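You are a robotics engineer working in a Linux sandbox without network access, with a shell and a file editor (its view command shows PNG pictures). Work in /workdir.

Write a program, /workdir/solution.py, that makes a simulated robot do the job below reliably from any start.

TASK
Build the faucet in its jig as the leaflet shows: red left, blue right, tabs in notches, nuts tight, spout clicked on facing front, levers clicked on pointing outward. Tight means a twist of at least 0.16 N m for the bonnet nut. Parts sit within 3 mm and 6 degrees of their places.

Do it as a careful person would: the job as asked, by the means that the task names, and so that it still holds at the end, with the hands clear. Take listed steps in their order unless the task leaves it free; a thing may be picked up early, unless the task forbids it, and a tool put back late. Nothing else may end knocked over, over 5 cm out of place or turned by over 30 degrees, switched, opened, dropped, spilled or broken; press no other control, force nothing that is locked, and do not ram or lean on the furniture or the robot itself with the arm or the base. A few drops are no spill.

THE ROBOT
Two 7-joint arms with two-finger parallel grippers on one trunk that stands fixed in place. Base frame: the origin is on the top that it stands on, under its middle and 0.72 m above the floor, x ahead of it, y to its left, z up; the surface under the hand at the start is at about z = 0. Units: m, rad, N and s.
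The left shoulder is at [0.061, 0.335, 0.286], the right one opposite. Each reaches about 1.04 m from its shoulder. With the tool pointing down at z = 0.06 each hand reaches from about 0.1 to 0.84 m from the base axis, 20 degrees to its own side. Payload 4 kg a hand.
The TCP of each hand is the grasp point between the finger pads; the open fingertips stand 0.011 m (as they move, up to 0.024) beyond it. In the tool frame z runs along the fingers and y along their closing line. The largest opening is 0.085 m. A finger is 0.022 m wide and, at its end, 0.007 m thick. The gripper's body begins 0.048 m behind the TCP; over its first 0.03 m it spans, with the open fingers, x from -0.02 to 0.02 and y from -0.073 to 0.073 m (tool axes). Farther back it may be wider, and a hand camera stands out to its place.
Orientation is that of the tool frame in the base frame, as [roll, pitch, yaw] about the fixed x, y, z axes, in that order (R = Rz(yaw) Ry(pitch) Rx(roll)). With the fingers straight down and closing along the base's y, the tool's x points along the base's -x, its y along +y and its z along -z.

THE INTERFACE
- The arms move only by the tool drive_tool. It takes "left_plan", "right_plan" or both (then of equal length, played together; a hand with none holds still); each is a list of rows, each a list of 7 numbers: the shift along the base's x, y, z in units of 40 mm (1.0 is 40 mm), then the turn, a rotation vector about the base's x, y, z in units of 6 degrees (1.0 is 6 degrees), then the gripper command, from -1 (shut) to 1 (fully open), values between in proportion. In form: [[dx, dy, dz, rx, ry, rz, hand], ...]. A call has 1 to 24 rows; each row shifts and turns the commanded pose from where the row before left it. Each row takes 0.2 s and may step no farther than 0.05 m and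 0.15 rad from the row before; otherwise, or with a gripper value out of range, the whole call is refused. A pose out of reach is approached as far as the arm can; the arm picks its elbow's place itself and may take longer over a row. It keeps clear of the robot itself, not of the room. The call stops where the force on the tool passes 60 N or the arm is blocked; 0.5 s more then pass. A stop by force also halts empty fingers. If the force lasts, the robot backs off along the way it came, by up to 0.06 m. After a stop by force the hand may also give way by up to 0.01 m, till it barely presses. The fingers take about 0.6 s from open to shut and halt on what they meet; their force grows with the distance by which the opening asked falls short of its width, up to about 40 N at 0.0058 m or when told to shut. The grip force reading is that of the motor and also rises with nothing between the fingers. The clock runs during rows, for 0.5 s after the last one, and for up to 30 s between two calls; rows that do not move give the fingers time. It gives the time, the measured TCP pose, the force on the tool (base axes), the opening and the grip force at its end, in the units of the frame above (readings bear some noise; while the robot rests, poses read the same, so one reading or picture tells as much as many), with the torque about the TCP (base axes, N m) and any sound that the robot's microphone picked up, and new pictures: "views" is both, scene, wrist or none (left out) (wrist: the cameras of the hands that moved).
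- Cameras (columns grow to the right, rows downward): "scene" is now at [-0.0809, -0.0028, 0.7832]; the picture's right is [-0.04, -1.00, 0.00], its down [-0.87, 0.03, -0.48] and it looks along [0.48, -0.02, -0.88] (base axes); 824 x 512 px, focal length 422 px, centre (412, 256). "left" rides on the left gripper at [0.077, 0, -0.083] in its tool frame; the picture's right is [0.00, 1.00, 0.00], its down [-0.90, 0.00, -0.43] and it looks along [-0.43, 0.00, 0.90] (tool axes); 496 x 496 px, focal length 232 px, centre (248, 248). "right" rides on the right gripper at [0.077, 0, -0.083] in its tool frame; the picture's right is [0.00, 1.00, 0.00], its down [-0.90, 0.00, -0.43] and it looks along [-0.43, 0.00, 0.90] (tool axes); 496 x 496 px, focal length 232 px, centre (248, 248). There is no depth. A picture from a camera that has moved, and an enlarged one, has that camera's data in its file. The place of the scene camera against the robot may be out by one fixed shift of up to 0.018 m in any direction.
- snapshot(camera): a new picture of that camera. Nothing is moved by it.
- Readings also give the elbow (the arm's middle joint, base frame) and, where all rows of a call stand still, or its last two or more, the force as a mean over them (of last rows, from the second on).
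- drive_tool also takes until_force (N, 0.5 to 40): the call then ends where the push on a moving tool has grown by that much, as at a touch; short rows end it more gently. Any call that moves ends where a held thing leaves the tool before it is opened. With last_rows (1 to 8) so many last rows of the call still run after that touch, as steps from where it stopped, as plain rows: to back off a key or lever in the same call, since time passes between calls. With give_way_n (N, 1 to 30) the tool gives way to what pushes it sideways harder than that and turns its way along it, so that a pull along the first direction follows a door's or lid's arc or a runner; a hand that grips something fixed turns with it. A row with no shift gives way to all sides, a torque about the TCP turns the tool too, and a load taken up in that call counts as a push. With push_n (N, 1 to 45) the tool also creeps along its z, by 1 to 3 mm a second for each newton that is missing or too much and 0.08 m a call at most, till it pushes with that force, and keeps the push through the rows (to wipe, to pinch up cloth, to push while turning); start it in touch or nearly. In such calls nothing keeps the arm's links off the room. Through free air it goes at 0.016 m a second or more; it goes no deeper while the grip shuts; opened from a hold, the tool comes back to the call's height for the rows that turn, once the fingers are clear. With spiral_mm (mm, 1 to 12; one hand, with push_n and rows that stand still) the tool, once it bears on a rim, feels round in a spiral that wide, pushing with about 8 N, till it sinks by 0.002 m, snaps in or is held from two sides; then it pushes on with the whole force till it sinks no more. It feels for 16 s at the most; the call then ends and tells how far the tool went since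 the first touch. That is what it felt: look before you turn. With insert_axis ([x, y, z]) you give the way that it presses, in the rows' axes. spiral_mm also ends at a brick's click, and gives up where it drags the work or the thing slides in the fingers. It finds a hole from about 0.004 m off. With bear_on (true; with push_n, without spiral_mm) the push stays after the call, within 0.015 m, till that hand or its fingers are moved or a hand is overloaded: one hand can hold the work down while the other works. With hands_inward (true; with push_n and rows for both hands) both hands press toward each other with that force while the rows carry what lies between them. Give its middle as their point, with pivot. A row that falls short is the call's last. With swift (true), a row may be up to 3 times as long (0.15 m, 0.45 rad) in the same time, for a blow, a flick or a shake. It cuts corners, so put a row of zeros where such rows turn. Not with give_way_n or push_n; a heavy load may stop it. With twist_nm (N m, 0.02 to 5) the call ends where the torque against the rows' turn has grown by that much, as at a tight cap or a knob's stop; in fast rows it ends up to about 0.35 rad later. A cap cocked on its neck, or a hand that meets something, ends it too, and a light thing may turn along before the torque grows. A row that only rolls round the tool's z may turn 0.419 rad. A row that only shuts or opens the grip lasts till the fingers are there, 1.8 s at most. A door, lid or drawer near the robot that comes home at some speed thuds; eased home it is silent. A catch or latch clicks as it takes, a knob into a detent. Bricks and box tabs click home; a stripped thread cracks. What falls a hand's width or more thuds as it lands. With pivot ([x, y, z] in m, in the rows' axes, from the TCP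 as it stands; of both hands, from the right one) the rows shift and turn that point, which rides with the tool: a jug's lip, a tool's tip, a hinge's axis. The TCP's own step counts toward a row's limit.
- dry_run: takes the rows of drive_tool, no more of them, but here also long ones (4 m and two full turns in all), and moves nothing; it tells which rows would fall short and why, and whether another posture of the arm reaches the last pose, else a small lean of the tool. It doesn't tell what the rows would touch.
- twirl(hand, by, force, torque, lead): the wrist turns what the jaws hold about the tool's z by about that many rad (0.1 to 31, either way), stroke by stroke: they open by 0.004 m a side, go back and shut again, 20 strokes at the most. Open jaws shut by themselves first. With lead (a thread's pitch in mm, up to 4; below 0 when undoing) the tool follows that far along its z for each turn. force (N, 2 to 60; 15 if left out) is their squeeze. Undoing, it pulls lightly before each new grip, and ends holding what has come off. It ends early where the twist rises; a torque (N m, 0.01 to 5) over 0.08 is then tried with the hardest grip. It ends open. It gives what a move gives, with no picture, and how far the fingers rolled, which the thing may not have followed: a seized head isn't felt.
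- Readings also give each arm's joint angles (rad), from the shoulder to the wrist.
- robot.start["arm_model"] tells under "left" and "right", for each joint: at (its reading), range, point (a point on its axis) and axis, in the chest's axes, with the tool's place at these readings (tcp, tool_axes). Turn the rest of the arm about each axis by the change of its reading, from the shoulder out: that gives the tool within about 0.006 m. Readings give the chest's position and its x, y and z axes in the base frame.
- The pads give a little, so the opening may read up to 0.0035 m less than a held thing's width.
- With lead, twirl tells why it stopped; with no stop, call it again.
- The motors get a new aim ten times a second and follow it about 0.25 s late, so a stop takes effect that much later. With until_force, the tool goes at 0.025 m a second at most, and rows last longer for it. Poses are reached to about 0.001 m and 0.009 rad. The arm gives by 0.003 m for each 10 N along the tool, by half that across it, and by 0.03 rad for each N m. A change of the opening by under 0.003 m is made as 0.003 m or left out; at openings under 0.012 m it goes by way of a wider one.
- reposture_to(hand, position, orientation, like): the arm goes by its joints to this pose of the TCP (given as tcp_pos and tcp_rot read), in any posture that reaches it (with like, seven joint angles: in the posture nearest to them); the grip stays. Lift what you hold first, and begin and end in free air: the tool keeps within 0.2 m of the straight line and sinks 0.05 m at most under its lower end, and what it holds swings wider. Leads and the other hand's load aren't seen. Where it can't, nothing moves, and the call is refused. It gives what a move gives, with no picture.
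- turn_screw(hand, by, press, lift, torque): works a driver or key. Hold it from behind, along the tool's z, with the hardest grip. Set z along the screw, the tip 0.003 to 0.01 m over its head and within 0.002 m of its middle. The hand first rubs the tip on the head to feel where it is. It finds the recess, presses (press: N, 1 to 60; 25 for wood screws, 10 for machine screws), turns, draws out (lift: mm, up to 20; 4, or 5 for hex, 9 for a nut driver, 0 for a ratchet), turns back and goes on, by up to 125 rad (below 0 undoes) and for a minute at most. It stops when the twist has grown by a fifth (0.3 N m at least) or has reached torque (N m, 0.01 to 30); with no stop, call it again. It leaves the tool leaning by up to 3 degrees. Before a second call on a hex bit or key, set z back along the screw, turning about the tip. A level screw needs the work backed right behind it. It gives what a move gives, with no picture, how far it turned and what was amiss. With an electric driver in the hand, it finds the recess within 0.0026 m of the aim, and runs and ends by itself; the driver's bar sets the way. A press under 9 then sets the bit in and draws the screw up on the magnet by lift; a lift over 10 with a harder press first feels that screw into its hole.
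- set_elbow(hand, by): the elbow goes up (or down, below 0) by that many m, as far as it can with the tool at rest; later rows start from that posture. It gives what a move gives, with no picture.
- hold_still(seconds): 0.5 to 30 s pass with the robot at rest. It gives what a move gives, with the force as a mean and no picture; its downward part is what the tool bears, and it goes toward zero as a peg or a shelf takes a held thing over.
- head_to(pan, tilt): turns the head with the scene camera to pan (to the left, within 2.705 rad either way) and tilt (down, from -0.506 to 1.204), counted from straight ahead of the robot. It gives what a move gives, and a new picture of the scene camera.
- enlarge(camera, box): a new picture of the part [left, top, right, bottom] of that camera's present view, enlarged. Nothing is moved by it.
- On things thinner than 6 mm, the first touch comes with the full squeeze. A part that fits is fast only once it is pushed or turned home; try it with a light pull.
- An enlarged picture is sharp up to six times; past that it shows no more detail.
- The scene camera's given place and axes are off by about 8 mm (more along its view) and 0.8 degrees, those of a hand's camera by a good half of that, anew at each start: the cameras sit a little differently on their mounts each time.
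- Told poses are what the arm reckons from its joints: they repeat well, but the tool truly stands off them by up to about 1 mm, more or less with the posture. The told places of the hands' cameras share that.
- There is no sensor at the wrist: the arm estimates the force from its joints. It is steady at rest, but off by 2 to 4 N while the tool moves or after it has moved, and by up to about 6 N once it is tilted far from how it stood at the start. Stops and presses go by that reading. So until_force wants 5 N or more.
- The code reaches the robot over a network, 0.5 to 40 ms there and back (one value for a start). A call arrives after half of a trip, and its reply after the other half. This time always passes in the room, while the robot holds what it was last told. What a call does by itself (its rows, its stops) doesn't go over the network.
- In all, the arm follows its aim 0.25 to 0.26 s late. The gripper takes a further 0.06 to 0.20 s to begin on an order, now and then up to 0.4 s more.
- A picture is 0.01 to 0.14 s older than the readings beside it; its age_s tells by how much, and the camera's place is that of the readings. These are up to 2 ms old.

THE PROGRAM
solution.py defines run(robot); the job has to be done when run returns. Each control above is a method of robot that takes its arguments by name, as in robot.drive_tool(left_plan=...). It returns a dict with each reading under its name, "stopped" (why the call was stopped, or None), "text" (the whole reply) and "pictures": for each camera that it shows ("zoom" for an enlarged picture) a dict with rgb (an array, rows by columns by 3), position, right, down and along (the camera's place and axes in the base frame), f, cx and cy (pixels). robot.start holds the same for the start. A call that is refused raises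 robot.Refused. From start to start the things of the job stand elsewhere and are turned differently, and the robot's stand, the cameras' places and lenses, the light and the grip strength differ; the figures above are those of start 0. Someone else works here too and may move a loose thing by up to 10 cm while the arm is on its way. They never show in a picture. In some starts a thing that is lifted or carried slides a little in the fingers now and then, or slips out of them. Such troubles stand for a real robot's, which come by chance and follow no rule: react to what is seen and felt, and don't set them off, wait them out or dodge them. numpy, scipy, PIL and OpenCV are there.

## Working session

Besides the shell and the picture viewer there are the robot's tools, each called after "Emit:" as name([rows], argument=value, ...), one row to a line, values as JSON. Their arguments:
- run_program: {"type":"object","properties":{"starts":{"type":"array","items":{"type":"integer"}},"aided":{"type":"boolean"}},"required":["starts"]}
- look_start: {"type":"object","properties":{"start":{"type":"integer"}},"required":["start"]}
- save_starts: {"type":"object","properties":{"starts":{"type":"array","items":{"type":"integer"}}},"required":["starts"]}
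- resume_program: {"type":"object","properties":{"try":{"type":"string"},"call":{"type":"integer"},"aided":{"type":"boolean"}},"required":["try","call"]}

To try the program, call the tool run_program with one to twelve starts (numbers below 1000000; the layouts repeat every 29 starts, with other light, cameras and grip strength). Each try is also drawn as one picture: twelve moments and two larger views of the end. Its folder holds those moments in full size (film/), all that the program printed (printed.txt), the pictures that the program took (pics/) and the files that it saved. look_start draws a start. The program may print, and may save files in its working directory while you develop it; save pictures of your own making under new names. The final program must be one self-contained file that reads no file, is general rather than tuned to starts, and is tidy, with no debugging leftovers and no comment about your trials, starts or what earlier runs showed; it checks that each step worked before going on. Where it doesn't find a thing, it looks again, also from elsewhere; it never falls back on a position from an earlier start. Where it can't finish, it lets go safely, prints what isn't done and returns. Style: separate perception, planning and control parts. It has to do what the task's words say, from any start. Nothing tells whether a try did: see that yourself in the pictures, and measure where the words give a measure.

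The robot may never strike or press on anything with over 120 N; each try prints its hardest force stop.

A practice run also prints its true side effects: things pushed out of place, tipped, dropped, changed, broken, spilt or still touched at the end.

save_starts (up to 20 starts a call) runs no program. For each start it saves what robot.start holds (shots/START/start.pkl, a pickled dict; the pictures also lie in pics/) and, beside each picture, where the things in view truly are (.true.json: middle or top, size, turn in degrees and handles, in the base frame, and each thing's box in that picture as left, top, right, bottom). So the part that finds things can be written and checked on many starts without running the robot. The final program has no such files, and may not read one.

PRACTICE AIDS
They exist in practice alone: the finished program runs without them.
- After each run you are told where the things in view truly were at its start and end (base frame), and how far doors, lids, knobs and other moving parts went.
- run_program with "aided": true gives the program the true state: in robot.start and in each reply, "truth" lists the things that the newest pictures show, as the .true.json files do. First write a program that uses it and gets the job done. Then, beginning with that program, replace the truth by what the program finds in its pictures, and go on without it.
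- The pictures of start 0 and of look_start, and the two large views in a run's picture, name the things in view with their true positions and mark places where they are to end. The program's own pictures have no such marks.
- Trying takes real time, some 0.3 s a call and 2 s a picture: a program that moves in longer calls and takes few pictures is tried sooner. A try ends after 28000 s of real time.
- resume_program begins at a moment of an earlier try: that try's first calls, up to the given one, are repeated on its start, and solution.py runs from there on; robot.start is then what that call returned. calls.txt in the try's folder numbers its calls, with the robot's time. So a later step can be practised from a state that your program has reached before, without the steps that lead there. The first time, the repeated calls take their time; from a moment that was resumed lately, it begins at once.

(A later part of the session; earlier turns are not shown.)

```bash
cd /workdir && cat src/d_planning.py
```

```text
# ======================================================================================
# Planning: the leaflet's steps, grasps, viewpoints and routes.
# ======================================================================================

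DOWN = np.diag([-1.0, 1.0, -1.0, 1.0])      # the tool with its fingers straight down
BACK_OFF = 45.0                             # the hand comes in from this far along its own axis
LIFT = 30.0                                 # and takes a part straight up by this much
STRIDE = 8.0                                # a push is planned in steps of this length


@dataclass(eq=False)
class Place:
    """Where a part belongs on the body. Heights count from where it is home."""
    name: str
    kind: Kind
    home: np.ndarray       # its pose in the body's frame
    entry: float           # above this height it is free of what it goes on
    engaged: float         # below this height it has found its way
    period: float = 0      # it may be turned by multiples of this; at will, if 0
    finish: str = ''       # 'press' home, press till it goes 'click', or 'screw' tight
    push: float = 0        # the force with which the fingers that hold it may push it on, N
    play: float = 0        # how far it can wobble when it is home

    def poses(self, world):
        spins = around(round(360 / self.period)) if self.period else around(24)
        return [world.body.pose @ self.home @ turn(z=spin) for spin in spins]

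    def error(self, world, pose):
        """How far a pose is off: sideways, in height, leaning, and turned."""
        local = inverse(world.body.pose @ self.home) @ pose
        centre = apply(local, self.kind.shape.middle * UP) - self.kind.shape.middle * UP
        turned = wrap(heading(levelled(local)[:3, 0]), self.period) if self.period else 0.0
        return np.hypot(*centre[:2]), centre[2], lean(local), turned

    def nearest(self, world, pose):
        """The home pose that is least turned from a pose."""
        home = world.body.pose @ self.home
        spin = heading(levelled(inverse(home) @ pose)[:3, 0])
        return home @ turn(z=spin - self.error(world, pose)[3])

    def holds(self, world, pose):
        sideways, height, leaning, _ = self.error(world, pose)
        return sideways < 6 and -4 < height < self.engaged + 1.5 and leaning < 12

    def is_met(self, world, pose):
        sideways, height, leaning, turned = self.error(world, pose)
        highest = 1.5 if self.finish == 'press' else 2.4
        return (sideways < 3 + self.play and leaning < 6 + self.play
                and -3.5 < height < highest and abs(turned) < 5)


def leaflet_places(kinds):
    """The places in the order of the leaflet's steps."""
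    def one(name, kind, home, **details):
        return [Place(name, kinds[kind], home, **details)]

    def pair(kind, height, spins=(0, 0), **details):
        sides = ('left', 'red', -SEAT_X), ('right', 'blue', SEAT_X)
        return [Place(f'{side} {kind.split()[-1]}', kinds[kind.format(colour)],
                      shift(x, 0, height) @ turn(z=spin), **details)
                for (side, colour, x), spin in zip(sides, spins)]

    return (pair('{} cartridge', DECK_TOP, (90, 90), entry=26, engaged=21, period=180,
                 finish='press', push=50)
            + pair('ring', 90, entry=34, engaged=8)
            + pair('nut', 81, entry=43, engaged=8.5, finish='screw')
            + one('collar', 'collar', shift(0, 0, DECK_TOP), entry=40, engaged=5)
            + pair('bell', DECK_TOP, entry=60, engaged=4)
            + one('lift rod', 'rod', shift(0, GUIDE_Y, DECK_TOP), entry=24, engaged=6, play=2)
            + one('spout', 'spout', shift(0, 0, 86) @ turn(z=-90), entry=18, engaged=7, period=360,
                  finish='click', push=50)
            + pair('{} lever', 112.5, (180, 0), entry=12, engaged=5, period=360, finish='click'))


def to_state(pose, near):
    """A tool pose as position, swing of its axis from straight down, and twist near a value."""
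    swing = unit(np.cross(-UP, pose[:3, 2])) * angle_between(pose[:3, 2], -UP)
    twist = heading((turn(*-swing) @ pose @ DOWN)[:3, 0])
    return np.r_[pose[:3, 3], swing[:2], near + wrap(twist - near)]


def to_pose(state):
    return shift(*state[:3]) @ turn(*state[3:5]) @ turn(z=state[5]) @ DOWN


class Reach:
    """Which tool poses an arm takes with ease."""
    NEAREST = 248          # the least span from shoulder to wrist
    MOST_ROLL, MOST_BEND = 173, 114

    def __init__(self, start, hand):
        model = start['arm_model'][hand]
        joints = np.array(model['point']) * 1000
        self.side = 1 if hand == 'left' else -1
        self.shoulder = joints[1] @ start['chest axes'] + np.array(start['chest position']) * 1000
        self.upper, self.lower = np.linalg.norm(joints[[3, 5]] - joints[[1, 3]], axis=1)
        self.wrist = np.linalg.norm(np.array(model['tcp']) * 1000 - joints[5])

    def arm_line(self, pose):
        return pose[:3, 3] - self.wrist * pose[:3, 2] - self.shoulder

    def state(self, pose, last_joint=0.0):
        """The state of a pose, on the branch of twist that goes with that angle of the last joint."""
        return to_state(pose, heading(self.arm_line(pose)) + self.side * (180 - last_joint))

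    def roll(self, state):
        """About how far the last joint is from its middle."""
        return state[5] - heading(self.arm_line(to_pose(state))) - self.side * 180

    def swivel(self, pose, elbow):
        """How far the elbow has swung outward from its highest place."""
        outward = self.side * unit(np.cross(UP, self.arm_line(pose)))
        upward = self.side * np.cross(unit(self.arm_line(pose)), outward)
        return heading(np.array([upward, outward]) @ (elbow - self.shoulder))

    def forearm(self, pose):
        """Its direction, with the elbow at its highest."""
        line = self.arm_line(pose)
        span = np.linalg.norm(line)
        along = min((span ** 2 + self.upper ** 2 - self.lower ** 2) / (2 * span), self.upper)
        upward = unit(UP - line * line[2] / span ** 2)
        return unit(line * (1 - along / span) - np.sqrt(self.upper ** 2 - along ** 2) * upward)

    def bend(self, pose):
        return angle_between(self.forearm(pose), pose[:3, 2])

    def strain(self, pose):
        """A cost that grows toward the arm's limits and toward a straight wrist; infinite beyond them."""
        line = self.arm_line(pose)
        span = np.linalg.norm(line)
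        slack = self.upper + self.lower - 6 - span
        behind = pose[0, 3] < (-100 if self.side * pose[1, 3] > 30 else 50)
        if slack < 0 or span < self.NEAREST or pose[2, 2] > -0.4 or behind:
            return np.inf
        forearm, roll = self.forearm(pose), abs(self.roll(self.state(pose)))
        bend = angle_between(forearm, pose[:3, 2])
        droop = heading(np.array([forearm, np.cross(unit(np.cross(UP, line)), forearm)]) @ pose[:3, 2])
        if bend > self.MOST_BEND or droop < -5 or roll > self.MOST_ROLL:
            return np.inf
        return (2 * ramp(slack, 30, 0) + 2 * ramp(bend, 100, self.MOST_BEND) + 3 * ramp(droop, 30, 0)
                + 2 * ramp(roll, 125, 160) + 4 * ramp(roll, 155, self.MOST_ROLL) + roll / 400)


@functools.cache
def hand_points(opening):
    """Points on the hand, and the extra room that each wants: none at the fingertips."""
    points = gripper_shape(opening).points
    return points, 6 * ramp(-points[:, 2], 10, 130)


class Obstacles:
    """What the hand and its load must miss, with a box round each solid for a quick first test."""
    AMPLE = 8.0            # more room than this is not measured

    def __init__(self, world, things):
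        self.world, self.solids, clouds = world, [], []
        for thing in things:
            back = inverse(thing.pose)
            self.solids += [(solid, inward @ back)
                            for (solid, _), inward in zip(thing.shape.pieces, thing.shape.inverses)]
            clouds += [apply(thing.pose, cloud) for cloud in thing.shape.clouds]
        self.low = np.array([cloud.min(0) for cloud in clouds]) - 1.5 * self.AMPLE
        self.high = np.array([cloud.max(0) for cloud in clouds]) + 1.5 * self.AMPLE

    def room(self, points, margins=None):
        """The points' least distance from the things, and from the floor."""
        order = np.argsort(points[:, 2])
        points, margins = points[order], np.zeros(len(points)) if margins is None else margins[order]
        counts = np.searchsorted(points[:, 2], self.high[:, 2])
        low, high = np.minimum.accumulate(points)[counts - 1], np.maximum.accumulate(points)[counts - 1]
        gap = self.AMPLE
        for index in np.flatnonzero((counts > 0) & (low < self.high).all(1) & (high > self.low).all(1)):
            (solid, back), count = self.solids[index], counts[index]
            gap = min(gap, np.min(solid.distance(apply(back, points[:count])) - margins[:count]))
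        count = np.searchsorted(points[:, 2], points[0, 2] + MAT_TOP + self.AMPLE)
        return gap, np.min(points[:count, 2] - self.world.floor(points[:count], 2.5) - margins[:count])

    def hand_room(self, tool, opening):
        points, margins = hand_points(round(opening))
        return self.room(apply(tool, points), margins)


@dataclass(eq=False)
class Grasp:
    shape: Shape
    pose: np.ndarray       # of the tool, in the part's frame
    width: float
    cost: float

    def openings(self):
        """The openings with which the fingers get round the part, widest first, and the room left."""
        def room(opening, back):
            hand = apply(self.pose @ shift(z=-back), hand_points(round(opening))[0])
            return self.shape.distance(hand, 8.0).min()

        if room(self.width + 2, 0) < -1.5:
            return []
        found = [(opening, room(opening, 8)) for opening in np.clip(np.add(self.width, [14, 9, 6]), 14, 85)]
        return [(opening, gap) for opening, gap in found if gap > 0.5]


def access(obstacles, reach, tool, grasp):
    """The cost of the hand's coming to, gripping and leaving a part, and the opening for it.

    What lies just under the fingers counts as floor, and may be nearer than what is beside them.
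    """
    strain = reach.strain(tool) + reach.strain(tool @ shift(z=-BACK_OFF)) / 2
    if strain == np.inf or not grasp.openings:
        return np.inf, None
    floor = min(obstacles.hand_room(tool, grasp.width))
    if floor < 0.2:
        return np.inf, None
    shut = min(obstacles.hand_room(shift(z=rise) @ tool, grasp.width)[0] for rise in (4, LIFT))
    best, chosen = 0.8, None
    for opening, own in grasp.openings:
        gap = min(shut, own + 1.5)
        for back, credit in ((0, 4), (4, 1), (20, 1), (BACK_OFF, 1)):
            if gap > best:
                gap = min(gap, credit * obstacles.hand_room(tool @ shift(z=-back), opening)[0])
        if gap > best:
            best, chosen = gap, opening
    if chosen is None:
        return np.inf, None
    tilt = angle_between(tool[:3, 2], -UP)
    return strain + tilt / 40 + 0.35 * max(5 - best, 0) ** 2 + 1.5 * max(2 - floor, 0), chosen


def waist_grasps(part, waist, pitches, offsets=(0,)):
    """The grasps across a waist, with the hand at these angles to its axis and the pads so far off centre."""
    frame, square, extra = np.eye(4), 0, 0
    if waist.crosswise is not None:
        frame, square, extra = waist.crosswise, 90, 2 + waist.low / 14
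    level = heading((part.pose @ frame)[2, :3]) if lean(part.pose @ frame) > 8 else 0.0
    spins = waist.spins or {level + spin: 0 for spin in around(24)}
    anchor = min(waist.tip + 10, (max(waist.tip, waist.low) + waist.high) / 2)
    axis = apply(frame, np.outer(np.linspace(waist.low, waist.high, 30), UP))
    wanted = min(waist.high - max(waist.tip, waist.low), 16)
    pitches = {sign * pitch for pitch in pitches for sign in (1, -1)} - {-180}
    for pitch, spin, offset in itertools.product(pitches, spins, offsets):
        pose = frame @ shift(z=anchor) @ turn(z=spin) @ turn(y=pitch) @ DOWN @ shift(offset)
        on_pad = apply(inverse(pose), axis)
        for less in (0, 1.3, 2.8, 4.1, 5.8, 8, 10.5) if (part.pose @ pose)[2, 2] < -0.4 else ():
            depth = anchor - waist.tip - less
            between_pads = (np.abs(on_pad[:, 0]) < 10.5) & (on_pad[:, 2] < depth - 0.3)
            covered = between_pads.mean() * (waist.high - waist.low)
            if covered > 0.45 * wanted:
                cost = extra + spins[spin] + abs(abs(pitch) - square) / 25 + 4 * max(1 - covered / wanted, 0)
                tool = pose @ shift(z=depth - fingertip(waist.width))
                yield Grasp(part.shape, tool, waist.width, cost + 0.12 * less + 0.5 * abs(offset))


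def end_grasps(part):
    """The grasps by the two ends of a part that lies."""
    length, level = part.shape.high[2], heading(part.pose[2, :3])
    for sign, roll, depth in itertools.product((1, -1), range(-30, 31, 10), (6, 3.5, 1.6)):
        pose = shift(z=length / 2) @ turn(z=level + roll) @ turn(y=90) @ turn(z=90 * sign) @ DOWN
        cost = 6 + abs(roll) / 20 - depth / 3
        yield Grasp(part.shape, pose @ shift(z=depth - fingertip(length)), length, cost)


def grasps(part, pitch_limit=None):
    """All the ways to take a part; with a limit, only those that suit for mounting it."""
    kind, pitches = part.kind, (0, 10, 20, 30, 40, 50, 60, 75, 90, 105, 120, 135, 150, 180)
    if pitch_limit is not None:
        steep = [pitch for pitch in pitches if pitch <= pitch_limit]
        return [grasp for waist in kind.waists if waist.mounts for grasp in waist_grasps(part, waist, steep)]
    found = [grasp for waist in kind.waists for grasp in waist_grasps(part, waist, pitches, (0, 4, -4))]
    return found + list(end_grasps(part) if 70 < lean(part.pose) < 110 and part.shape.high[2] < 80 else ())


@dataclass
class Transfer:
    grasp: Grasp
    opening: float         # of the fingers on the way in
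    goal: np.ndarray       # where the part goes
    release: float         # the opening with which it is let go
    cost: float


def plan_transfer(world, reach, part, options, goals_for, allowed=lambda transfer: True):
    """A cheap way to take a part with one of the grasps and to put it at one of that grasp's goals.

    goals_for(grasp) lists them as (cost, pose). The search is best first, with a guess for the
    costs that have not been worked out yet.
    """
    obstacles, guess, known = Obstacles(world, world.things(but=part)), 0.7, {}

    def access_at(pose, grasp):
        tool = pose @ grasp.pose
        key = (*np.round(tool[:3], 2).flat, grasp.width, len(grasp.openings))
        if key not in known:
            known[key] = access(obstacles, reach, tool, grasp)
        return known[key]

    def stages(grasp):
        """Give ever better estimates of a grasp's cost, and then its transfer."""
        yield grasp.cost + reach.strain(part.pose @ grasp.pose) + 2 * guess, None
        taking, opening = access_at(part.pose, grasp)
< truncated lines 302-351 >
...) @ attitude, 0)
    pose[:3, 3] = -np.r_[apply(pose, grasp.shape.middle)[:2], apply(pose, grasp.shape.points)[:, 2].min()]
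    hand = apply(pose @ grasp.pose, hand_points(round(grasp.width + 6))[0])
    drop = np.clip(-hand[:, 2].min(), 0, leeway / 4)
    return [(cost + askew / 8 + drop / 2, shift(*place[:2], world.floor(place) + drop) @ turn(z=spin) @ pose)
            for cost, place, spin in spots]


def plan_mounting(world, reach, part, place, allowed=lambda transfer: True):
    """Put a part on its place; if need be, one that clicks on faces aside at first."""
    spins = {0: 0, 45: 9, -45: 9, 90: 10, -90: 10} if place.finish == 'click' else {0: 0}
    goals = [(cost, pose @ turn(z=spin)) for pose in place.poses(world) for spin, cost in spins.items()]
    return plan_transfer(world, reach, part, grasps(part, part.kind.pitch), lambda grasp: goals, allowed)


def plan_onward(world, reach, part, place, grasp):
    """The mounting of a part that is already held, as it sits between the fingers now."""
    obstacles, transfers = Obstacles(world, world.things(but=part)), []
    for goal in place.poses(world):
        cost, release = access(obstacles, reach, shift(z=2) @ goal @ grasp.pose, grasp)
        transfers += [Transfer(grasp, 0, goal, release, cost)] if cost < np.inf else []
    return min(transfers, key=lambda transfer: transfer.cost, default=None)


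def plan_standing(world, reach, part, allowed=lambda transfer: True):
    """Stand a part upright in a free spot."""
    places, leeway = free_spots(world, reach, part), part.kind.steadiness
    spots = [(rank, place, spin) for rank, place in enumerate(places) for spin in around(12)]
    options = [grasp for grasp in grasps(part) if angle_between(grasp.pose[:3, 2], -UP) < 62 + leeway]
    return plan_transfer(world, reach, part, options,
                         lambda grasp: letting_go(world, grasp, np.eye(4), leeway, spots), allowed)


def plan_laying(world, reach, part, then, allowed=lambda transfer: True):
    """Lay a part down in a free spot, so that then() has a plan for it from there."""
    if 70 < lean(part.pose) < 110:
        lying = [placed(part.pose, 0)]
    else:
        lying = [pose for pose in part.kind.tumbles if 80 < lean(pose) < 100]
        lying = list({round(heading(pose[2, :3])): pose for pose in lying}.values())
    first, places, spots = part.pose, free_spots(world, reach, part, 2), [[] for _ in lying]
    for attitude, ranked in zip(lying, spots):
        for (rank, place), spin in itertools.product(enumerate(places), around(8)):
            part.pose = world.resting(part.shape, turn(z=spin) @ attitude, place)
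            onward = then()
            ranked += [(rank + onward.cost, place, spin)] if onward else []
    part.pose = first

    def goals_for(grasp):
        return [goal for attitude, ranked in zip(lying, spots)
                for goal in letting_go(world, grasp, attitude, 30, ranked)]

    return plan_transfer(world, reach, part, grasps(part), goals_for, allowed)


def plan_step(world, reach, part, place, allowed=lambda transfer: True):
    """The next move toward a part's place, and whether that move mounts it."""
    can_stand = part.kind.steadiness > 0
    direct = plan_mounting(world, reach, part, place, allowed)
    if direct and (direct.cost < 9 or not can_stand or part.staged):
        return direct, True
    standing = plan_standing(world, reach, part, allowed) if can_stand else None
    if direct and (not standing or direct.cost < standing.cost + 3):
        return direct, True
    if standing and (standing.cost < 16 or part.staged):
        return standing, False
    then = (functools.partial(plan_standing, world, reach, part) if can_stand
            else functools.partial(plan_mounting, world, reach, part, place))
    laying = plan_laying(world, reach, part, then, allowed)
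    return (laying if laying and (not standing or laying.cost < standing.cost + 8) else standing), False


def plan_touch(world, reach, part):
    """A pose in which the shut fingers bear on the top of a part's axis."""
    on_axis = part.shape.points[np.hypot(*part.shape.points[:, :2].T) < 3]
    top = apply(part.pose, on_axis[:, 2].max() * UP)
    tools = [to_pose([*top + fingertip(0) * UP, 0, 0, twist]) for twist in around(24)]
    obstacles = Obstacles(world, world.things(but=part))
    costs = [reach.strain(tool) - obstacles.hand_room(shift(z=-4) @ tool, 0)[0] for tool in tools]
    return tools[int(np.argmin(costs))]


def push_gains(world, obstacles, part, way):
    """What a part gains by each stride that it can be pushed one way: room, or at least a change."""
    crowd = np.concatenate([thing.points for thing in world.things(but=part)]) - part.points[:, 2].min() * UP
    crowd = crowd[(crowd[:, 2] > 3) & (np.linalg.norm((crowd - part.middle)[:, :2], axis=1) < 250)]
    moves, outline, rooms = np.outer(np.arange(0, 130, STRIDE), way), KDTree(part.points[:, :2]), []
    levels = world.floor(part.middle + moves, -15) + world.is_over_jig(part.middle + moves)
    gaps = [obstacles.room(part.points + move + 2 * UP)[0] for move in moves]
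    for move, level, gap in zip(moves, levels, gaps):
        if level != levels[0] or gap < min(gaps[0], 0.5) - 0.7 or rooms[-3:] == [15] * 3:
            break
        rooms.append(min(np.min(outline.query((crowd - move)[:, :2])[0] - crowd[:, 2] / 2), 15))
    return np.subtract(rooms[1:], rooms[0]) + 2 * np.sqrt(np.arange(len(rooms) - 1))


def push_starts(world, part, way):
    """Costs and poses of the shut hand with its fingertips low behind a part."""
    sides = [turn(z=heading(way) + angle)[:2, 0] for angle in around(8)]
    swings = [(0, 0), *[side * tilt for tilt in (12, 24) for side in sides]]
    foot = np.r_[part.middle[:2], max(part.points[:, 2].min(), world.floor(part.middle)) + 1.5]
    for swing, twist, aside in itertools.product(swings, around(12), (0, 6, -6)):
        tips = to_pose([*foot + aside * np.cross(UP, way), *swing, heading(way) + twist])
        hand = apply(tips, hand_points(0)[0] - fingertip(0) * UP)
        move = (foot[2] - hand[:, 2].min()) * UP
        while part.distance(hand + move, 3.0).min() < 2:
            move -= 3 * way
        if move[:2].any():
            cost = np.hypot(*swing) / 8 + abs(wrap(twist, 90)) / 8 + abs(aside) / 2
            yield cost, shift(*move) @ tips @ shift(z=-fingertip(0))


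def plan_push(world, reach, part):
    """A pose of the shut hand, and a stroke from there that pushes a part to where it has more room."""
    obstacles, best, chosen = Obstacles(world, world.things(but=part)), -5, None

    def is_free(tool):
        return reach.strain(tool) < 6 and all(
            min(obstacles.hand_room(tool @ shift(z=-back), 0)) > 0.8 for back in (0, 20, BACK_OFF))

    ways = [turn(z=angle)[:3, 0] for angle in heading(world.board.pose[:3, 0]) + around(24)]
    ways = [(way, push_gains(world, obstacles, part, way)) for way in ways]
    for way, gains in sorted(ways, key=lambda item: -max(item[1], default=-np.inf)):
        for cost, tool in push_starts(world, part, way) if np.any(gains > best) else ():
            for stride, gain in enumerate(gains if gains.max() - cost > best and is_free(tool) else ()):
                stroke = way * (STRIDE * (stride + 1) + 3)
                if not is_free(shift(*stroke) @ tool):
                    break
                if gain - cost > best:
                    best, chosen = gain - cost, (tool, stroke)
    return chosen


def plan_sweep(world, reach, now, round_):
    """Tool poses, aims and radii for pictures of the board and round it; each round stands elsewhere."""
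    board, stops = world.board.pose, []
    forward, sideways, radius = ((0, 0, 225), (-110, 25, 260), (60, -25, 260))[round_ % 3]
    for x, aim in ((-230, -255), (-140, -195), (-45, -70), (45, 70), (140, 195), (230, 255)):
        tool = board @ shift(x + sideways, forward - 55, 310) @ turn(z=90) @ DOWN
        while reach.strain(tool) > 4 and tool[2, 3] > 150:
            tool[:3, 3] += 8 * unit(np.r_[reach.shoulder[0] + 300, reach.shoulder[1] / 2, 100] - tool[:3, 3])
        stops.append((tool, apply(board, [aim, forward - 75, 0]), radius))
    return sorted(stops, key=lambda stop: stop[1][0], reverse=bool(now[0, 3] > board[0, 3]))


def plan_calibration(world):
    """Tool poses, aims and radii for pictures of the body from all sides."""
    body = world.body.pose
    return [(body @ shift(z=height) @ turn(z=twist) @ DOWN, apply(body, 85 * UP), 80)
            for twist, height in ((90, 260), (170, 200), (260, 200), (10, 200))]


def plan_views(world, reach, mount, thing, now, radius):
    """Tool poses from which the hand's camera sees a thing from different sides."""
    target, others = thing.middle, world.things(but=thing)
    obstacles = Obstacles(world, [*others, thing])
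    facing = apply(thing.pose, thing.shape.points[::max(len(thing.shape.points) // 40, 1)])
    height = max(facing[:, 2].max() + 75, 185)
    tools = np.array([placed(turn(z=twist) @ DOWN, [*target[:2], height] + move)
                      for twist in around(12) for move in grid(240, 48, (0, 60, 120))])
    cameras = tools @ mount
    rays = target - cameras[:, :3, 3]
    local = np.einsum('nij,ni->nj', cameras[:, :3, :3], rays)
    usable = (np.abs(local[:, :2]) + 0.8 * radius < 1.05 * local[:, 2:]).all(1)
    tools, cameras, rays = tools[usable], cameras[usable], rays[usable]
    fixed = (np.linalg.norm(rays, axis=1) / 120 + np.abs(angle_between(rays, -UP) - 20) / 15
             + 2 * ramp(tools[:, 0, 3], 200, 50))
    chosen, taken = [], []
    for _ in range(2):
        costs = (fixed + np.linalg.norm(tools[:, :3, 3] - now[:3, 3], axis=1) / 400
                 + angle_between(tools[:, :3, 0], now[:3, 0]) / 120)
        for ray in taken:
            costs = costs + 6 * ramp(angle_between(rays, ray), 36, 8)
        best = np.inf, None
        for index in np.argsort(costs):
            if costs[index] > best[0] - 0.3:
                break
            cost = costs[index] + reach.strain(tools[index])
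            if cost < best[0] and min(obstacles.hand_room(tools[index], 85)) >= Obstacles.AMPLE:
                hidden = np.any([other.hides(facing, cameras[index, :3, 3])
                                 for other in [*others, Thing(gripper_shape(85), tools[index])]], axis=0)
                best = min(best, (cost + 6 * hidden.mean(), index))
        if best[1] is not None:
            now = tools[best[1]]
            chosen.append(now)
            taken.append(rays[best[1]])
    return chosen


def between(first, second, step, angle):
    """States evenly spaced from one to the other, the first left out."""
    change = second - first
    count = max(np.linalg.norm(change[:3]) / step, np.linalg.norm(change[3:]) / angle, 1)
    return np.linspace(first, second, int(np.ceil(count)) + 1)[1:]


def scattered_states(reach, *ends):
    """States within reach, strewn round the ends of a route and over the room before the shoulder."""
    random, states = np.random.default_rng(0), []
    for end in ends:
        spreads = np.repeat([0.4, 1.0], 30)[:, None] * [80, 80, 40, 0, 0, 30]
        untilts = random.uniform(0, 1, (60, 1)) * end * [0, 0, 0, 1, 1, 0]
        states += list(end + [0, 0, 30, 0, 0, 0] + random.normal(0, spreads) - untilts)
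    for x, y, z, roll in random.uniform([0, 0, 150, -150], [450, 260, 320, 150], (60, 4)):
        state = np.array([x, reach.side * y, z, 0, 0, 0])
        states.append(state + np.r_[np.zeros(5), roll - reach.roll(state)])
    return [state for state in states if reach.strain(to_pose(state)) < np.inf]


def shortest_way(states, is_free):
    """Corners from the first state to the second by way of the others. Legs are tested as they come up."""
    lengths = np.linalg.norm(np.array(states)[:, None] - states, axis=2) + 20
    tested = set()
    while True:
        following, way = dijkstra(lengths, indices=1, return_predecessors=True)[1], [0]
        if following[0] < 0:
            return None
        while way[-1] != 1:
            way.append(following[way[-1]])
        for first, second in itertools.pairwise(way):
            if (first, second) not in tested and not is_free([states[first], states[second]]):
                lengths[first, second] = lengths[second, first] = np.inf
                break
            tested.add((first, second))
        else:
            return [states[index] for index in way]


def plan_route(world, reach, start, goal, opening, part=None, in_hand=None, reserve=0):
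    """Corners of a free way from one state to another: up, across and down, or else by a detour.

    On the way the wrist keeps so many degrees in reserve.
    """
    obstacles = Obstacles(world, world.things(but=part))

    def clearance(state):
        tool = to_pose(state)
        load = obstacles.room(apply(tool @ in_hand, part.shape.points)) if part else ()
        return min(*obstacles.hand_room(tool, opening), *load)

    def raised(state, height):
        state = np.r_[state[:2], max(state[2], height), state[3:]]
        while np.linalg.norm(reach.arm_line(to_pose(state))) > reach.upper + reach.lower - 4:
            state[:2] -= 4 * unit(reach.arm_line(to_pose(state))[:2])
        return state

    def is_free(corners, wanted):
        for first, second in itertools.pairwise(corners):
            for state in between(first, second, 12, 7):
                least = min(wanted, *(gap - 1 + np.linalg.norm((state - end) * [1, 1, 0.1, 1, 1, 1]) / 12
                                      for gap, end in ends))
                if (clearance(state) < least or abs(reach.roll(state)) > most_roll
                        or reach.bend(to_pose(state)) > most_bend
                        or np.linalg.norm(reach.arm_line(to_pose(state))) < reach.NEAREST - 3):
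                    return False
        return True

    def ways(wanted):
        heights = max(start[2], goal[2], 130) + np.arange(0, 240, 30)
        for height in heights:
            yield [start, raised(start, height), raised(goal, height), goal]
        stations = [raised(end, end[2] + lift) for end in (start, goal) for lift in (30, 70, 120)]
        stations += [state for state in scattered_states(reach, start, goal) if clearance(state) >= wanted]
        yield shortest_way([start, goal, *stations], lambda leg: is_free(leg, wanted))

    ends = [(clearance(state), state) for state in (start, goal)]
    most_roll = max(reach.MOST_ROLL - reserve, *(abs(reach.roll(state)) + 1 for state in (start, goal)))
    most_bend = max(reach.MOST_BEND - reserve, *(reach.bend(to_pose(state)) for state in (start, goal))) + 2
    if np.linalg.norm(goal - start) < 25 and is_free([start, goal], 4):
        return [goal]
    for wanted in (7.5, 3):
        for corners in ways(wanted):
            if corners and is_free(corners, wanted):
                return [to for from_, to in itertools.pairwise(corners) if np.linalg.norm(to - from_) > 0.5]
    return None
```

```bash
cd /workdir && sed -n 1,380p src/e_control.py
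```

```text
# ======================================================================================
# Control: moving an arm, and carrying the steps out.
# ======================================================================================

ATTEMPTS = 20              # moves spent on one place before it is given up
NUT_TORQUE = 0.35          # N m; comfortably over what the leaflet calls tight


class Setback(Exception):
    """Something did not go as planned; the step is looked at and tried again."""


class Impasse(Exception):
    """The job cannot go on."""


def enlarged(robot, camera, whole, local, radius):
    """An enlarged picture of the room round a point, which is given in the camera's frame."""
    size = np.array(whole.rgb.shape[1::-1])
    half = int(np.clip(whole.focal * radius / local[2], 25, size.min() / 2 - 1))
    corner = np.clip(whole.centre + whole.focal * local[:2] / local[2] - half, 0, size - 2 * half).astype(int)
    box_ = [*corner.tolist(), *(corner + 2 * half).tolist()]
    return robot.enlarge(camera=camera, box=box_)['pictures']['zoom']


class Arm:
    """One arm with its gripper and camera."""
    EASY_JOINTS = np.radians([10, 28, -45, 82, 20, 80, -55])    # hand ahead, elbow up and a little out

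    def __init__(self, robot, hand, reply):
        self.robot, self.hand = robot, hand
        self.reach, self.lens = Reach(robot.start, hand), Lens()
        self.reply, self.clicks = robot.start, 0
        self.whole_view = View(robot.start['pictures'][hand], self.lens)
        self.mount = inverse(self.pose) @ self.whole_view.pose
        self.reply = reply
        self.aim, self.command = self.state, 1.0
        self.easy_pose = to_pose([420, self.reach.side * 120, 340, 0, 0, 180])

    @property
    def pose(self):
        pose = shift(*np.multiply(self.reply[self.hand + '_tcp_pos'], 1000))
        pose[:3, :3] = Rotation.from_euler('xyz', self.reply[self.hand + '_tcp_rot']).as_matrix()
        return pose

    @property
    def joints(self):
        return np.degrees(self.reply[self.hand + '_joint angles'])

    @property
    def state(self):
        return self.reach.state(self.pose, self.joints[6])

    @property
    def elbow(self):
        return np.multiply(self.reply[self.hand + '_elbow'], 1000)

    @property
    def forearm(self):
        wrist = apply(self.pose, -self.reach.wrist * UP)
        line = self.elbow - wrist
        pose = shift(*wrist) @ turn(*unit(np.cross(UP, line)) * angle_between(UP, line))
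        return Thing(Shape(post(55, -55, np.linalg.norm(line), step=40)), pose)

    @property
    def is_contorted(self):
        """Whether the shoulder or the wrist has flipped over, so that joints run into their ends."""
        _, raising, upper_roll, _, lower_roll, bending, _ = self.joints
        return (abs(upper_roll) > (100 if raising < 0 else 155)
                or abs(lower_roll) > (90 if bending < 0 else 140))

    @property
    def opening(self):
        return self.reply[self.hand + '_opening'] * 1000

    @property
    def force(self):
        return np.array(self.reply[self.hand + '_ft_force'])

    def note(self, reply):
        self.reply = reply
        self.clicks += any(line.startswith('heard') and ('snap' in line or 'click' in line)
                           for line in reply['text'].splitlines())
        return reply['stopped']

    def rows(self, states):
        poses = [to_pose(state) for state in [self.aim, *states]]
        return [np.r_[(second - first)[:3, 3] / 40, rotation_vector(second @ inverse(first)) / 6,
                      self.command].tolist() for first, second in itertools.pairwise(poses)]

    def drive(self, states, **options):
        """Pass through the states; give the reason if the arm was stopped."""
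        for first in range(0, len(states), 24):
            chunk = states[first:first + 24]
            stopped = self.note(self.robot.drive_tool(**{self.hand + '_plan': self.rows(chunk)}, **options))
            self.aim = chunk[-1]
            if stopped or 'push_n' in options or 'out of reach' in self.reply['text']:
                self.aim = to_state(self.pose, self.aim[5] if not stopped else self.state[5])
                return stopped
        return None

    def move(self, pose, step=20.0, **options):
        """Go straight to a nearby pose."""
        return self.drive(between(self.aim, to_state(pose, self.aim[5]), step, 6), **options)

    def mind_elbow(self):
        """Bring the elbow back up if it has wandered, lest it swing out into the room."""
        if not -20 < self.reach.swivel(self.pose, self.elbow) < 60:
            self.note(self.robot.set_elbow(hand=self.hand, by=0.1))
            self.aim = self.state

    def take_easy_posture(self):
        """Go by the joints to a high pose with room to move every way. The hand must be high already."""
        position = (self.easy_pose[:3, 3] / 1000).tolist()
        angles = Rotation.from_matrix(self.easy_pose[:3, :3]).as_euler('xyz').tolist()
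        with contextlib.suppress(self.robot.Refused):
            self.note(self.robot.reposture_to(hand=self.hand, position=position, orientation=angles,
                                              like=self.EASY_JOINTS.tolist()))
            self.aim = self.state
        return self.reply['stopped']

    def follow(self, corners):
        """Go along a route, gently off and on at each corner, but not beyond a corner that is missed."""
        for corner in corners:
            self.mind_elbow()
            states = between(self.aim, corner, 38, 7.5)
            if len(states) > 2:
                states = [(self.aim + states[0]) / 2, *states[:-1], (states[-2] + corner) / 2, corner]
            stopped = self.drive(states)
            if stopped:
                return stopped
            if np.linalg.norm(self.aim - corner) > 8:
                break
        for _ in range(4):
            if np.linalg.norm(self.pose[:3, 3] - self.aim[:3]) < 2:
                break
            before = self.pose[:3, 3]
            self.drive([self.aim])
            if np.linalg.norm(self.pose[:3, 3] - before) < 0.5:
                self.aim = self.state
        return None

    def park(self):
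        """Lift the hand and take it out to its own side."""
        height = max(self.aim[2], 400)
        self.follow([np.r_[self.aim[:2], height, self.aim[3:]],
                     np.array([350, self.reach.side * 400, height, 0, 0, self.aim[5]])])

    def settle(self, pose, point, tolerance):
        """Bring the tool to a pose so that a point of its frame is where it should be."""
        for gain in (1.0, 0.7, 0.6, 0.5):
            miss = apply(pose, point) - apply(self.pose, point)
            twist = rotation_vector(pose @ inverse(self.pose))
            twist *= np.linalg.norm(twist) > 0.7
            if np.linalg.norm(miss * [1, 1, 0.6]) < tolerance and not twist.any():
                break
            pivot = apply(self.pose, point)
            change = shift(*(pivot + gain * miss)) @ turn(*gain * twist) @ shift(*-pivot)
            stopped = self.move(change @ to_pose(self.aim))
            if stopped:
                return stopped
        return None

    def advance(self, vector, force, step=5.0):
        """Shift the tool till the push on it has grown by a force; give the reason if it was stopped."""
        return self.move(shift(*vector) @ to_pose(self.aim), step, until_force=force)

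    def feel_for_hole(self):
        """Push down lightly and go round in a spiral till the held part sinks."""
        return self.drive([self.aim] * 6, push_n=8, insert_axis=[0, 0, -1], spiral_mm=3)

    def bear_down(self, force, depth):
        """Push down ever harder, till the tool has sunk that far, something clicks, or it stays put.

        The arm gives sideways under the load, and each step makes up for that to keep the push straight.
        """
        start, idle, clicks, stalls = self.pose[:3, 3], self.force, self.clicks, 0
        for _ in range(30):
            before, push = self.pose[:3, 3], self.force - idle
            if stalls > 2 or self.clicks > clicks or start[2] - before[2] >= depth:
                break
            sideways = 0.7 * (start - before)[:2] + 0.05 * push[:2]
            if self.move(shift(*sideways, -np.clip(0.35 * (force - push[2]), -2, 4)) @ to_pose(self.aim)):
                break
            stalls += push[2] > force - 5 and before[2] - self.pose[2, 3] < 0.2
        self.move(self.pose)

    def grip(self, opening):
        self.command = float(np.clip(opening / 42.5 - 1, -1, 1))
        return self.drive([self.aim])

    def can_follow(self, poses):
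        """Ask the robot whether the arm gets through these poses."""
        states = [self.aim, *[self.reach.state(pose) for pose in poses]]
        states = [state for pair in itertools.pairwise(states) for state in between(*pair, 250, 60)]
        try:
            reply = self.robot.dry_run(**{self.hand + '_plan': self.rows(states[:24])})
        except self.robot.Refused:
            return True
        return 'fall short' not in reply['text']

    def twirl(self, **options):
        stopped = self.note(self.robot.twirl(hand=self.hand, **options))
        self.aim, self.command = self.state, float(np.clip(self.opening / 42.5 - 1, -1, 1))
        return stopped

    def look(self, point, radius):
        """An enlarged picture of the room round a point."""
        local = apply(inverse(self.pose @ self.mount @ self.lens.offset), point)
        picture = enlarged(self.robot, self.hand, self.whole_view, local, radius)
        return View(picture, self.lens, Thing(gripper_shape(round(self.opening)), self.pose))


class Builder:
    """Carries out the leaflet's steps with one arm, while the other stays out of the way."""

    def __init__(self, robot):
        self.robot, self.world = robot, World()
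        self.places = leaflet_places(make_kinds())
        self.filled = {}                 # the part on each place that is done
        self.arm = self.head_view = None
        self.held = self.in_hand = None  # the part between the fingers, and its pose in the tool frame
        self.width = 0.0                 # its width there
        self.failed_grips = []           # tool poses in which a part could not be taken
        self.setbacks = Setback, robot.Refused, ValueError, cv2.error

    # ---- moving ----------------------------------------------------------------------

    def check_hold(self, stopped):
        """Notice a slip. The fingers may have caught the part further on, or have shut on something else."""
        arm, world, part = self.arm, self.world, self.held
        if not part or 'left the tool' not in (stopped or '') and arm.opening > self.width - 5:
            return
        arm.grip(0)
        if arm.opening > 2:
            room, _ = Obstacles(world, world.things(but=part)).hand_room(arm.pose, arm.opening)
            if room > 2 and not world.is_on_post(arm.pose @ self.in_hand):
                self.width = arm.opening
                raise Setback('the part slid between the fingers')
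            self.withdraw(self.width + 6)
        world.loose.remove(part)
        self.held = None
        raise Setback('the part slipped out of the fingers')

    def check(self, stopped, what):
        self.check_hold(stopped)
        if stopped:
            raise Setback(f'{what}: {stopped}')

    def go(self, state):
        """Go to a state if there is a free way; tell whether there was."""
        arm = self.arm
        for reserve in (0, 10, 20):
            route = plan_route(self.world, arm.reach, arm.aim, state, arm.opening, self.held, self.in_hand,
                               reserve)
            if route is None:
                break
            self.check(arm.follow(route), 'the hand was stopped on its way')
            if np.linalg.norm(arm.aim - state) < 30:
                return True
        return False

    def untangle(self):
        """Give a contorted arm its easy posture back, high over the table and with an empty hand."""
        arm = self.arm
        if arm.is_contorted and not self.held and self.go(np.r_[arm.easy_pose[:3, 3], arm.aim[3:]]):
            if np.linalg.norm((arm.pose - arm.easy_pose)[:3, 3] * [0.4, 0.4, 1]) < 50:
                self.check(arm.take_easy_posture(), 'the arm was stopped')

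    def travel(self, pose):
        self.untangle()
        if not self.go(self.arm.reach.state(pose)):
            raise Setback('there is no free way for the hand')
        miss = inverse(pose) @ self.arm.pose
        if np.linalg.norm(miss[:3, 3]) > 15 or np.linalg.norm(rotation_vector(miss)) > 10:
            raise Setback('the arm does not get there')

    def withdraw(self, opening):
        """Let go, and draw the fingers back the way they point."""
        if self.held:
            self.held.pose, self.held = self.arm.pose @ self.in_hand, None
        self.arm.grip(opening)
        self.arm.move(to_pose(self.arm.aim) @ shift(z=-BACK_OFF), 12)

    # ---- looking ---------------------------------------------------------------------

    def find_kit(self):
        """Find the board with the head's camera, and choose the arm that is in front of the faucet."""
        reply, arms = self.robot.start, []
        for hand in ('left', 'right'):
            arms.append(Arm(self.robot, hand, reply))
            arms[-1].park()
            reply = arms[-1].reply
        for pan, tilt in ((0, 1.05), (0.3, 0.95), (-0.3, 0.95), (0, 1.2)):
            self.head_view = View(self.robot.head_to(pan=pan, tilt=tilt)['pictures']['scene'], Lens())
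            self.world.put_board(shift(420))
            if find_board(self.world, [self.head_view], 200, around(60), 4) > 0.3:
                self.arm = arms[0] if self.world.body.pose[1, 1] < 0 else arms[1]
                return self.check(self.arm.take_easy_posture(), 'the arm was stopped')
        raise Impasse('the board is not in sight')

    def views_from(self, stops):
        """Pictures from those of the stops (tool pose, aim, radius) to which there is a way."""
        arm, views = self.arm, []
        for tool, point, radius in stops:
            self.untangle()
            if self.go(arm.reach.state(tool)):
                if arm.opening < 80:
                    arm.grip(85)
                views.append(arm.look(point, radius))
        return views

    def wide_views(self, round_):
        return self.views_from(plan_sweep(self.world, self.arm.reach, self.arm.pose, round_))

    def close_views(self, thing, radius):
        tools = plan_views(self.world, self.arm.reach, self.arm.mount, thing, self.arm.pose, radius)
        return self.views_from([(tool, thing.middle, radius) for tool in tools])

    def learn_kit(self):
        """Measure the board and the body with the hand's camera, and the cameras' own errors."""
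        world, seeming = self.world, self.world.board.pose
        for round_ in range(3):
            wide = self.wide_views(round_)
            balance_colours(world, wide)
            find_board(world, wide, 45, [-3, 0, 3], 1.5)
            close = self.views_from(plan_calibration(world))
            if calibrate(world, close, wide) > 0.5:
                align_lens(world, self.head_view, seeming)
                world.loose = spot_parts(world, wide, self.missing())
                return
        raise Impasse('the faucet body could not be measured')

    def missing(self):
        """The kinds of the parts that are still needed and whose whereabouts are not known."""
        wanted = [place.kind for place in self.places if place not in self.filled]
        for part in self.world.loose:
            wanted.remove(part.kind)
        return wanted

    def survey(self, place):
        """Look for the missing parts, from elsewhere too, till they are found or one for a place is."""
        world = self.world
        for round_ in range(6):
            views = self.wide_views(round_)
            world.loose = [part for part in world.loose if still_there(world, views, part)]
            world.loose += spot_parts(world, views, self.missing())
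            if round_ == 0 and place.kind in self.missing():
                self.look_on(place)
            world.loose += spot_parts(world, views, self.missing(), fallen=True)
            if place.kind in self.missing():
                world.loose += spot_parts(world, views, [place.kind], fallen=True, leaning=True)
            if not self.missing() or round_ >= 2 and any(part.kind is place.kind for part in world.loose):
                return
            if round_ == 2:
                world.phantoms = []
        raise Impasse(f'no loose {place.kind.name} is to be seen')

    def look_on(self, place):
        """See whether a missing part has come to lie on its place."""
        part = Part(place.kind, place.poses(self.world)[0])
        if self.examine(part, place, place.entry, 1.3 * LEAST_QUALITY):
            self.world.loose.append(part)

    def inspect(self, part):
        """Measure a loose part from close by; tell whether it is there."""
        return measure(self.world, part, self.close_views(part, part.shape.radius + 22))

    def examine(self, part, place, highest, least=LEAST_QUALITY):
        """Measure the body, and a part at its place or up to some height over it; tell if it is there."""
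        world, scene = self.world, joined(part, self.world.body)
        views = self.close_views(scene, scene.shape.radius + 4)
        refit_body(world, views, but=part)
        home = place.nearest(world, part.pose) @ turn(z=place.error(world, part.pose)[3])
        spins = (-14, -7, 0, 7, 14) if place.period else around(5, 60) if place.finish == 'screw' else (0,)
        levels = [[shift(z=z) @ home @ turn(z=spin) for spin in spins] for z in np.arange(0, highest, 7.5)]
        heights, others = np.arange(-1.5, 6.1, 1.5), world.things(but=part)
        share, seen = max((locate(world, part.kind, views, poses, 3, heights, others) for poses in levels),
```

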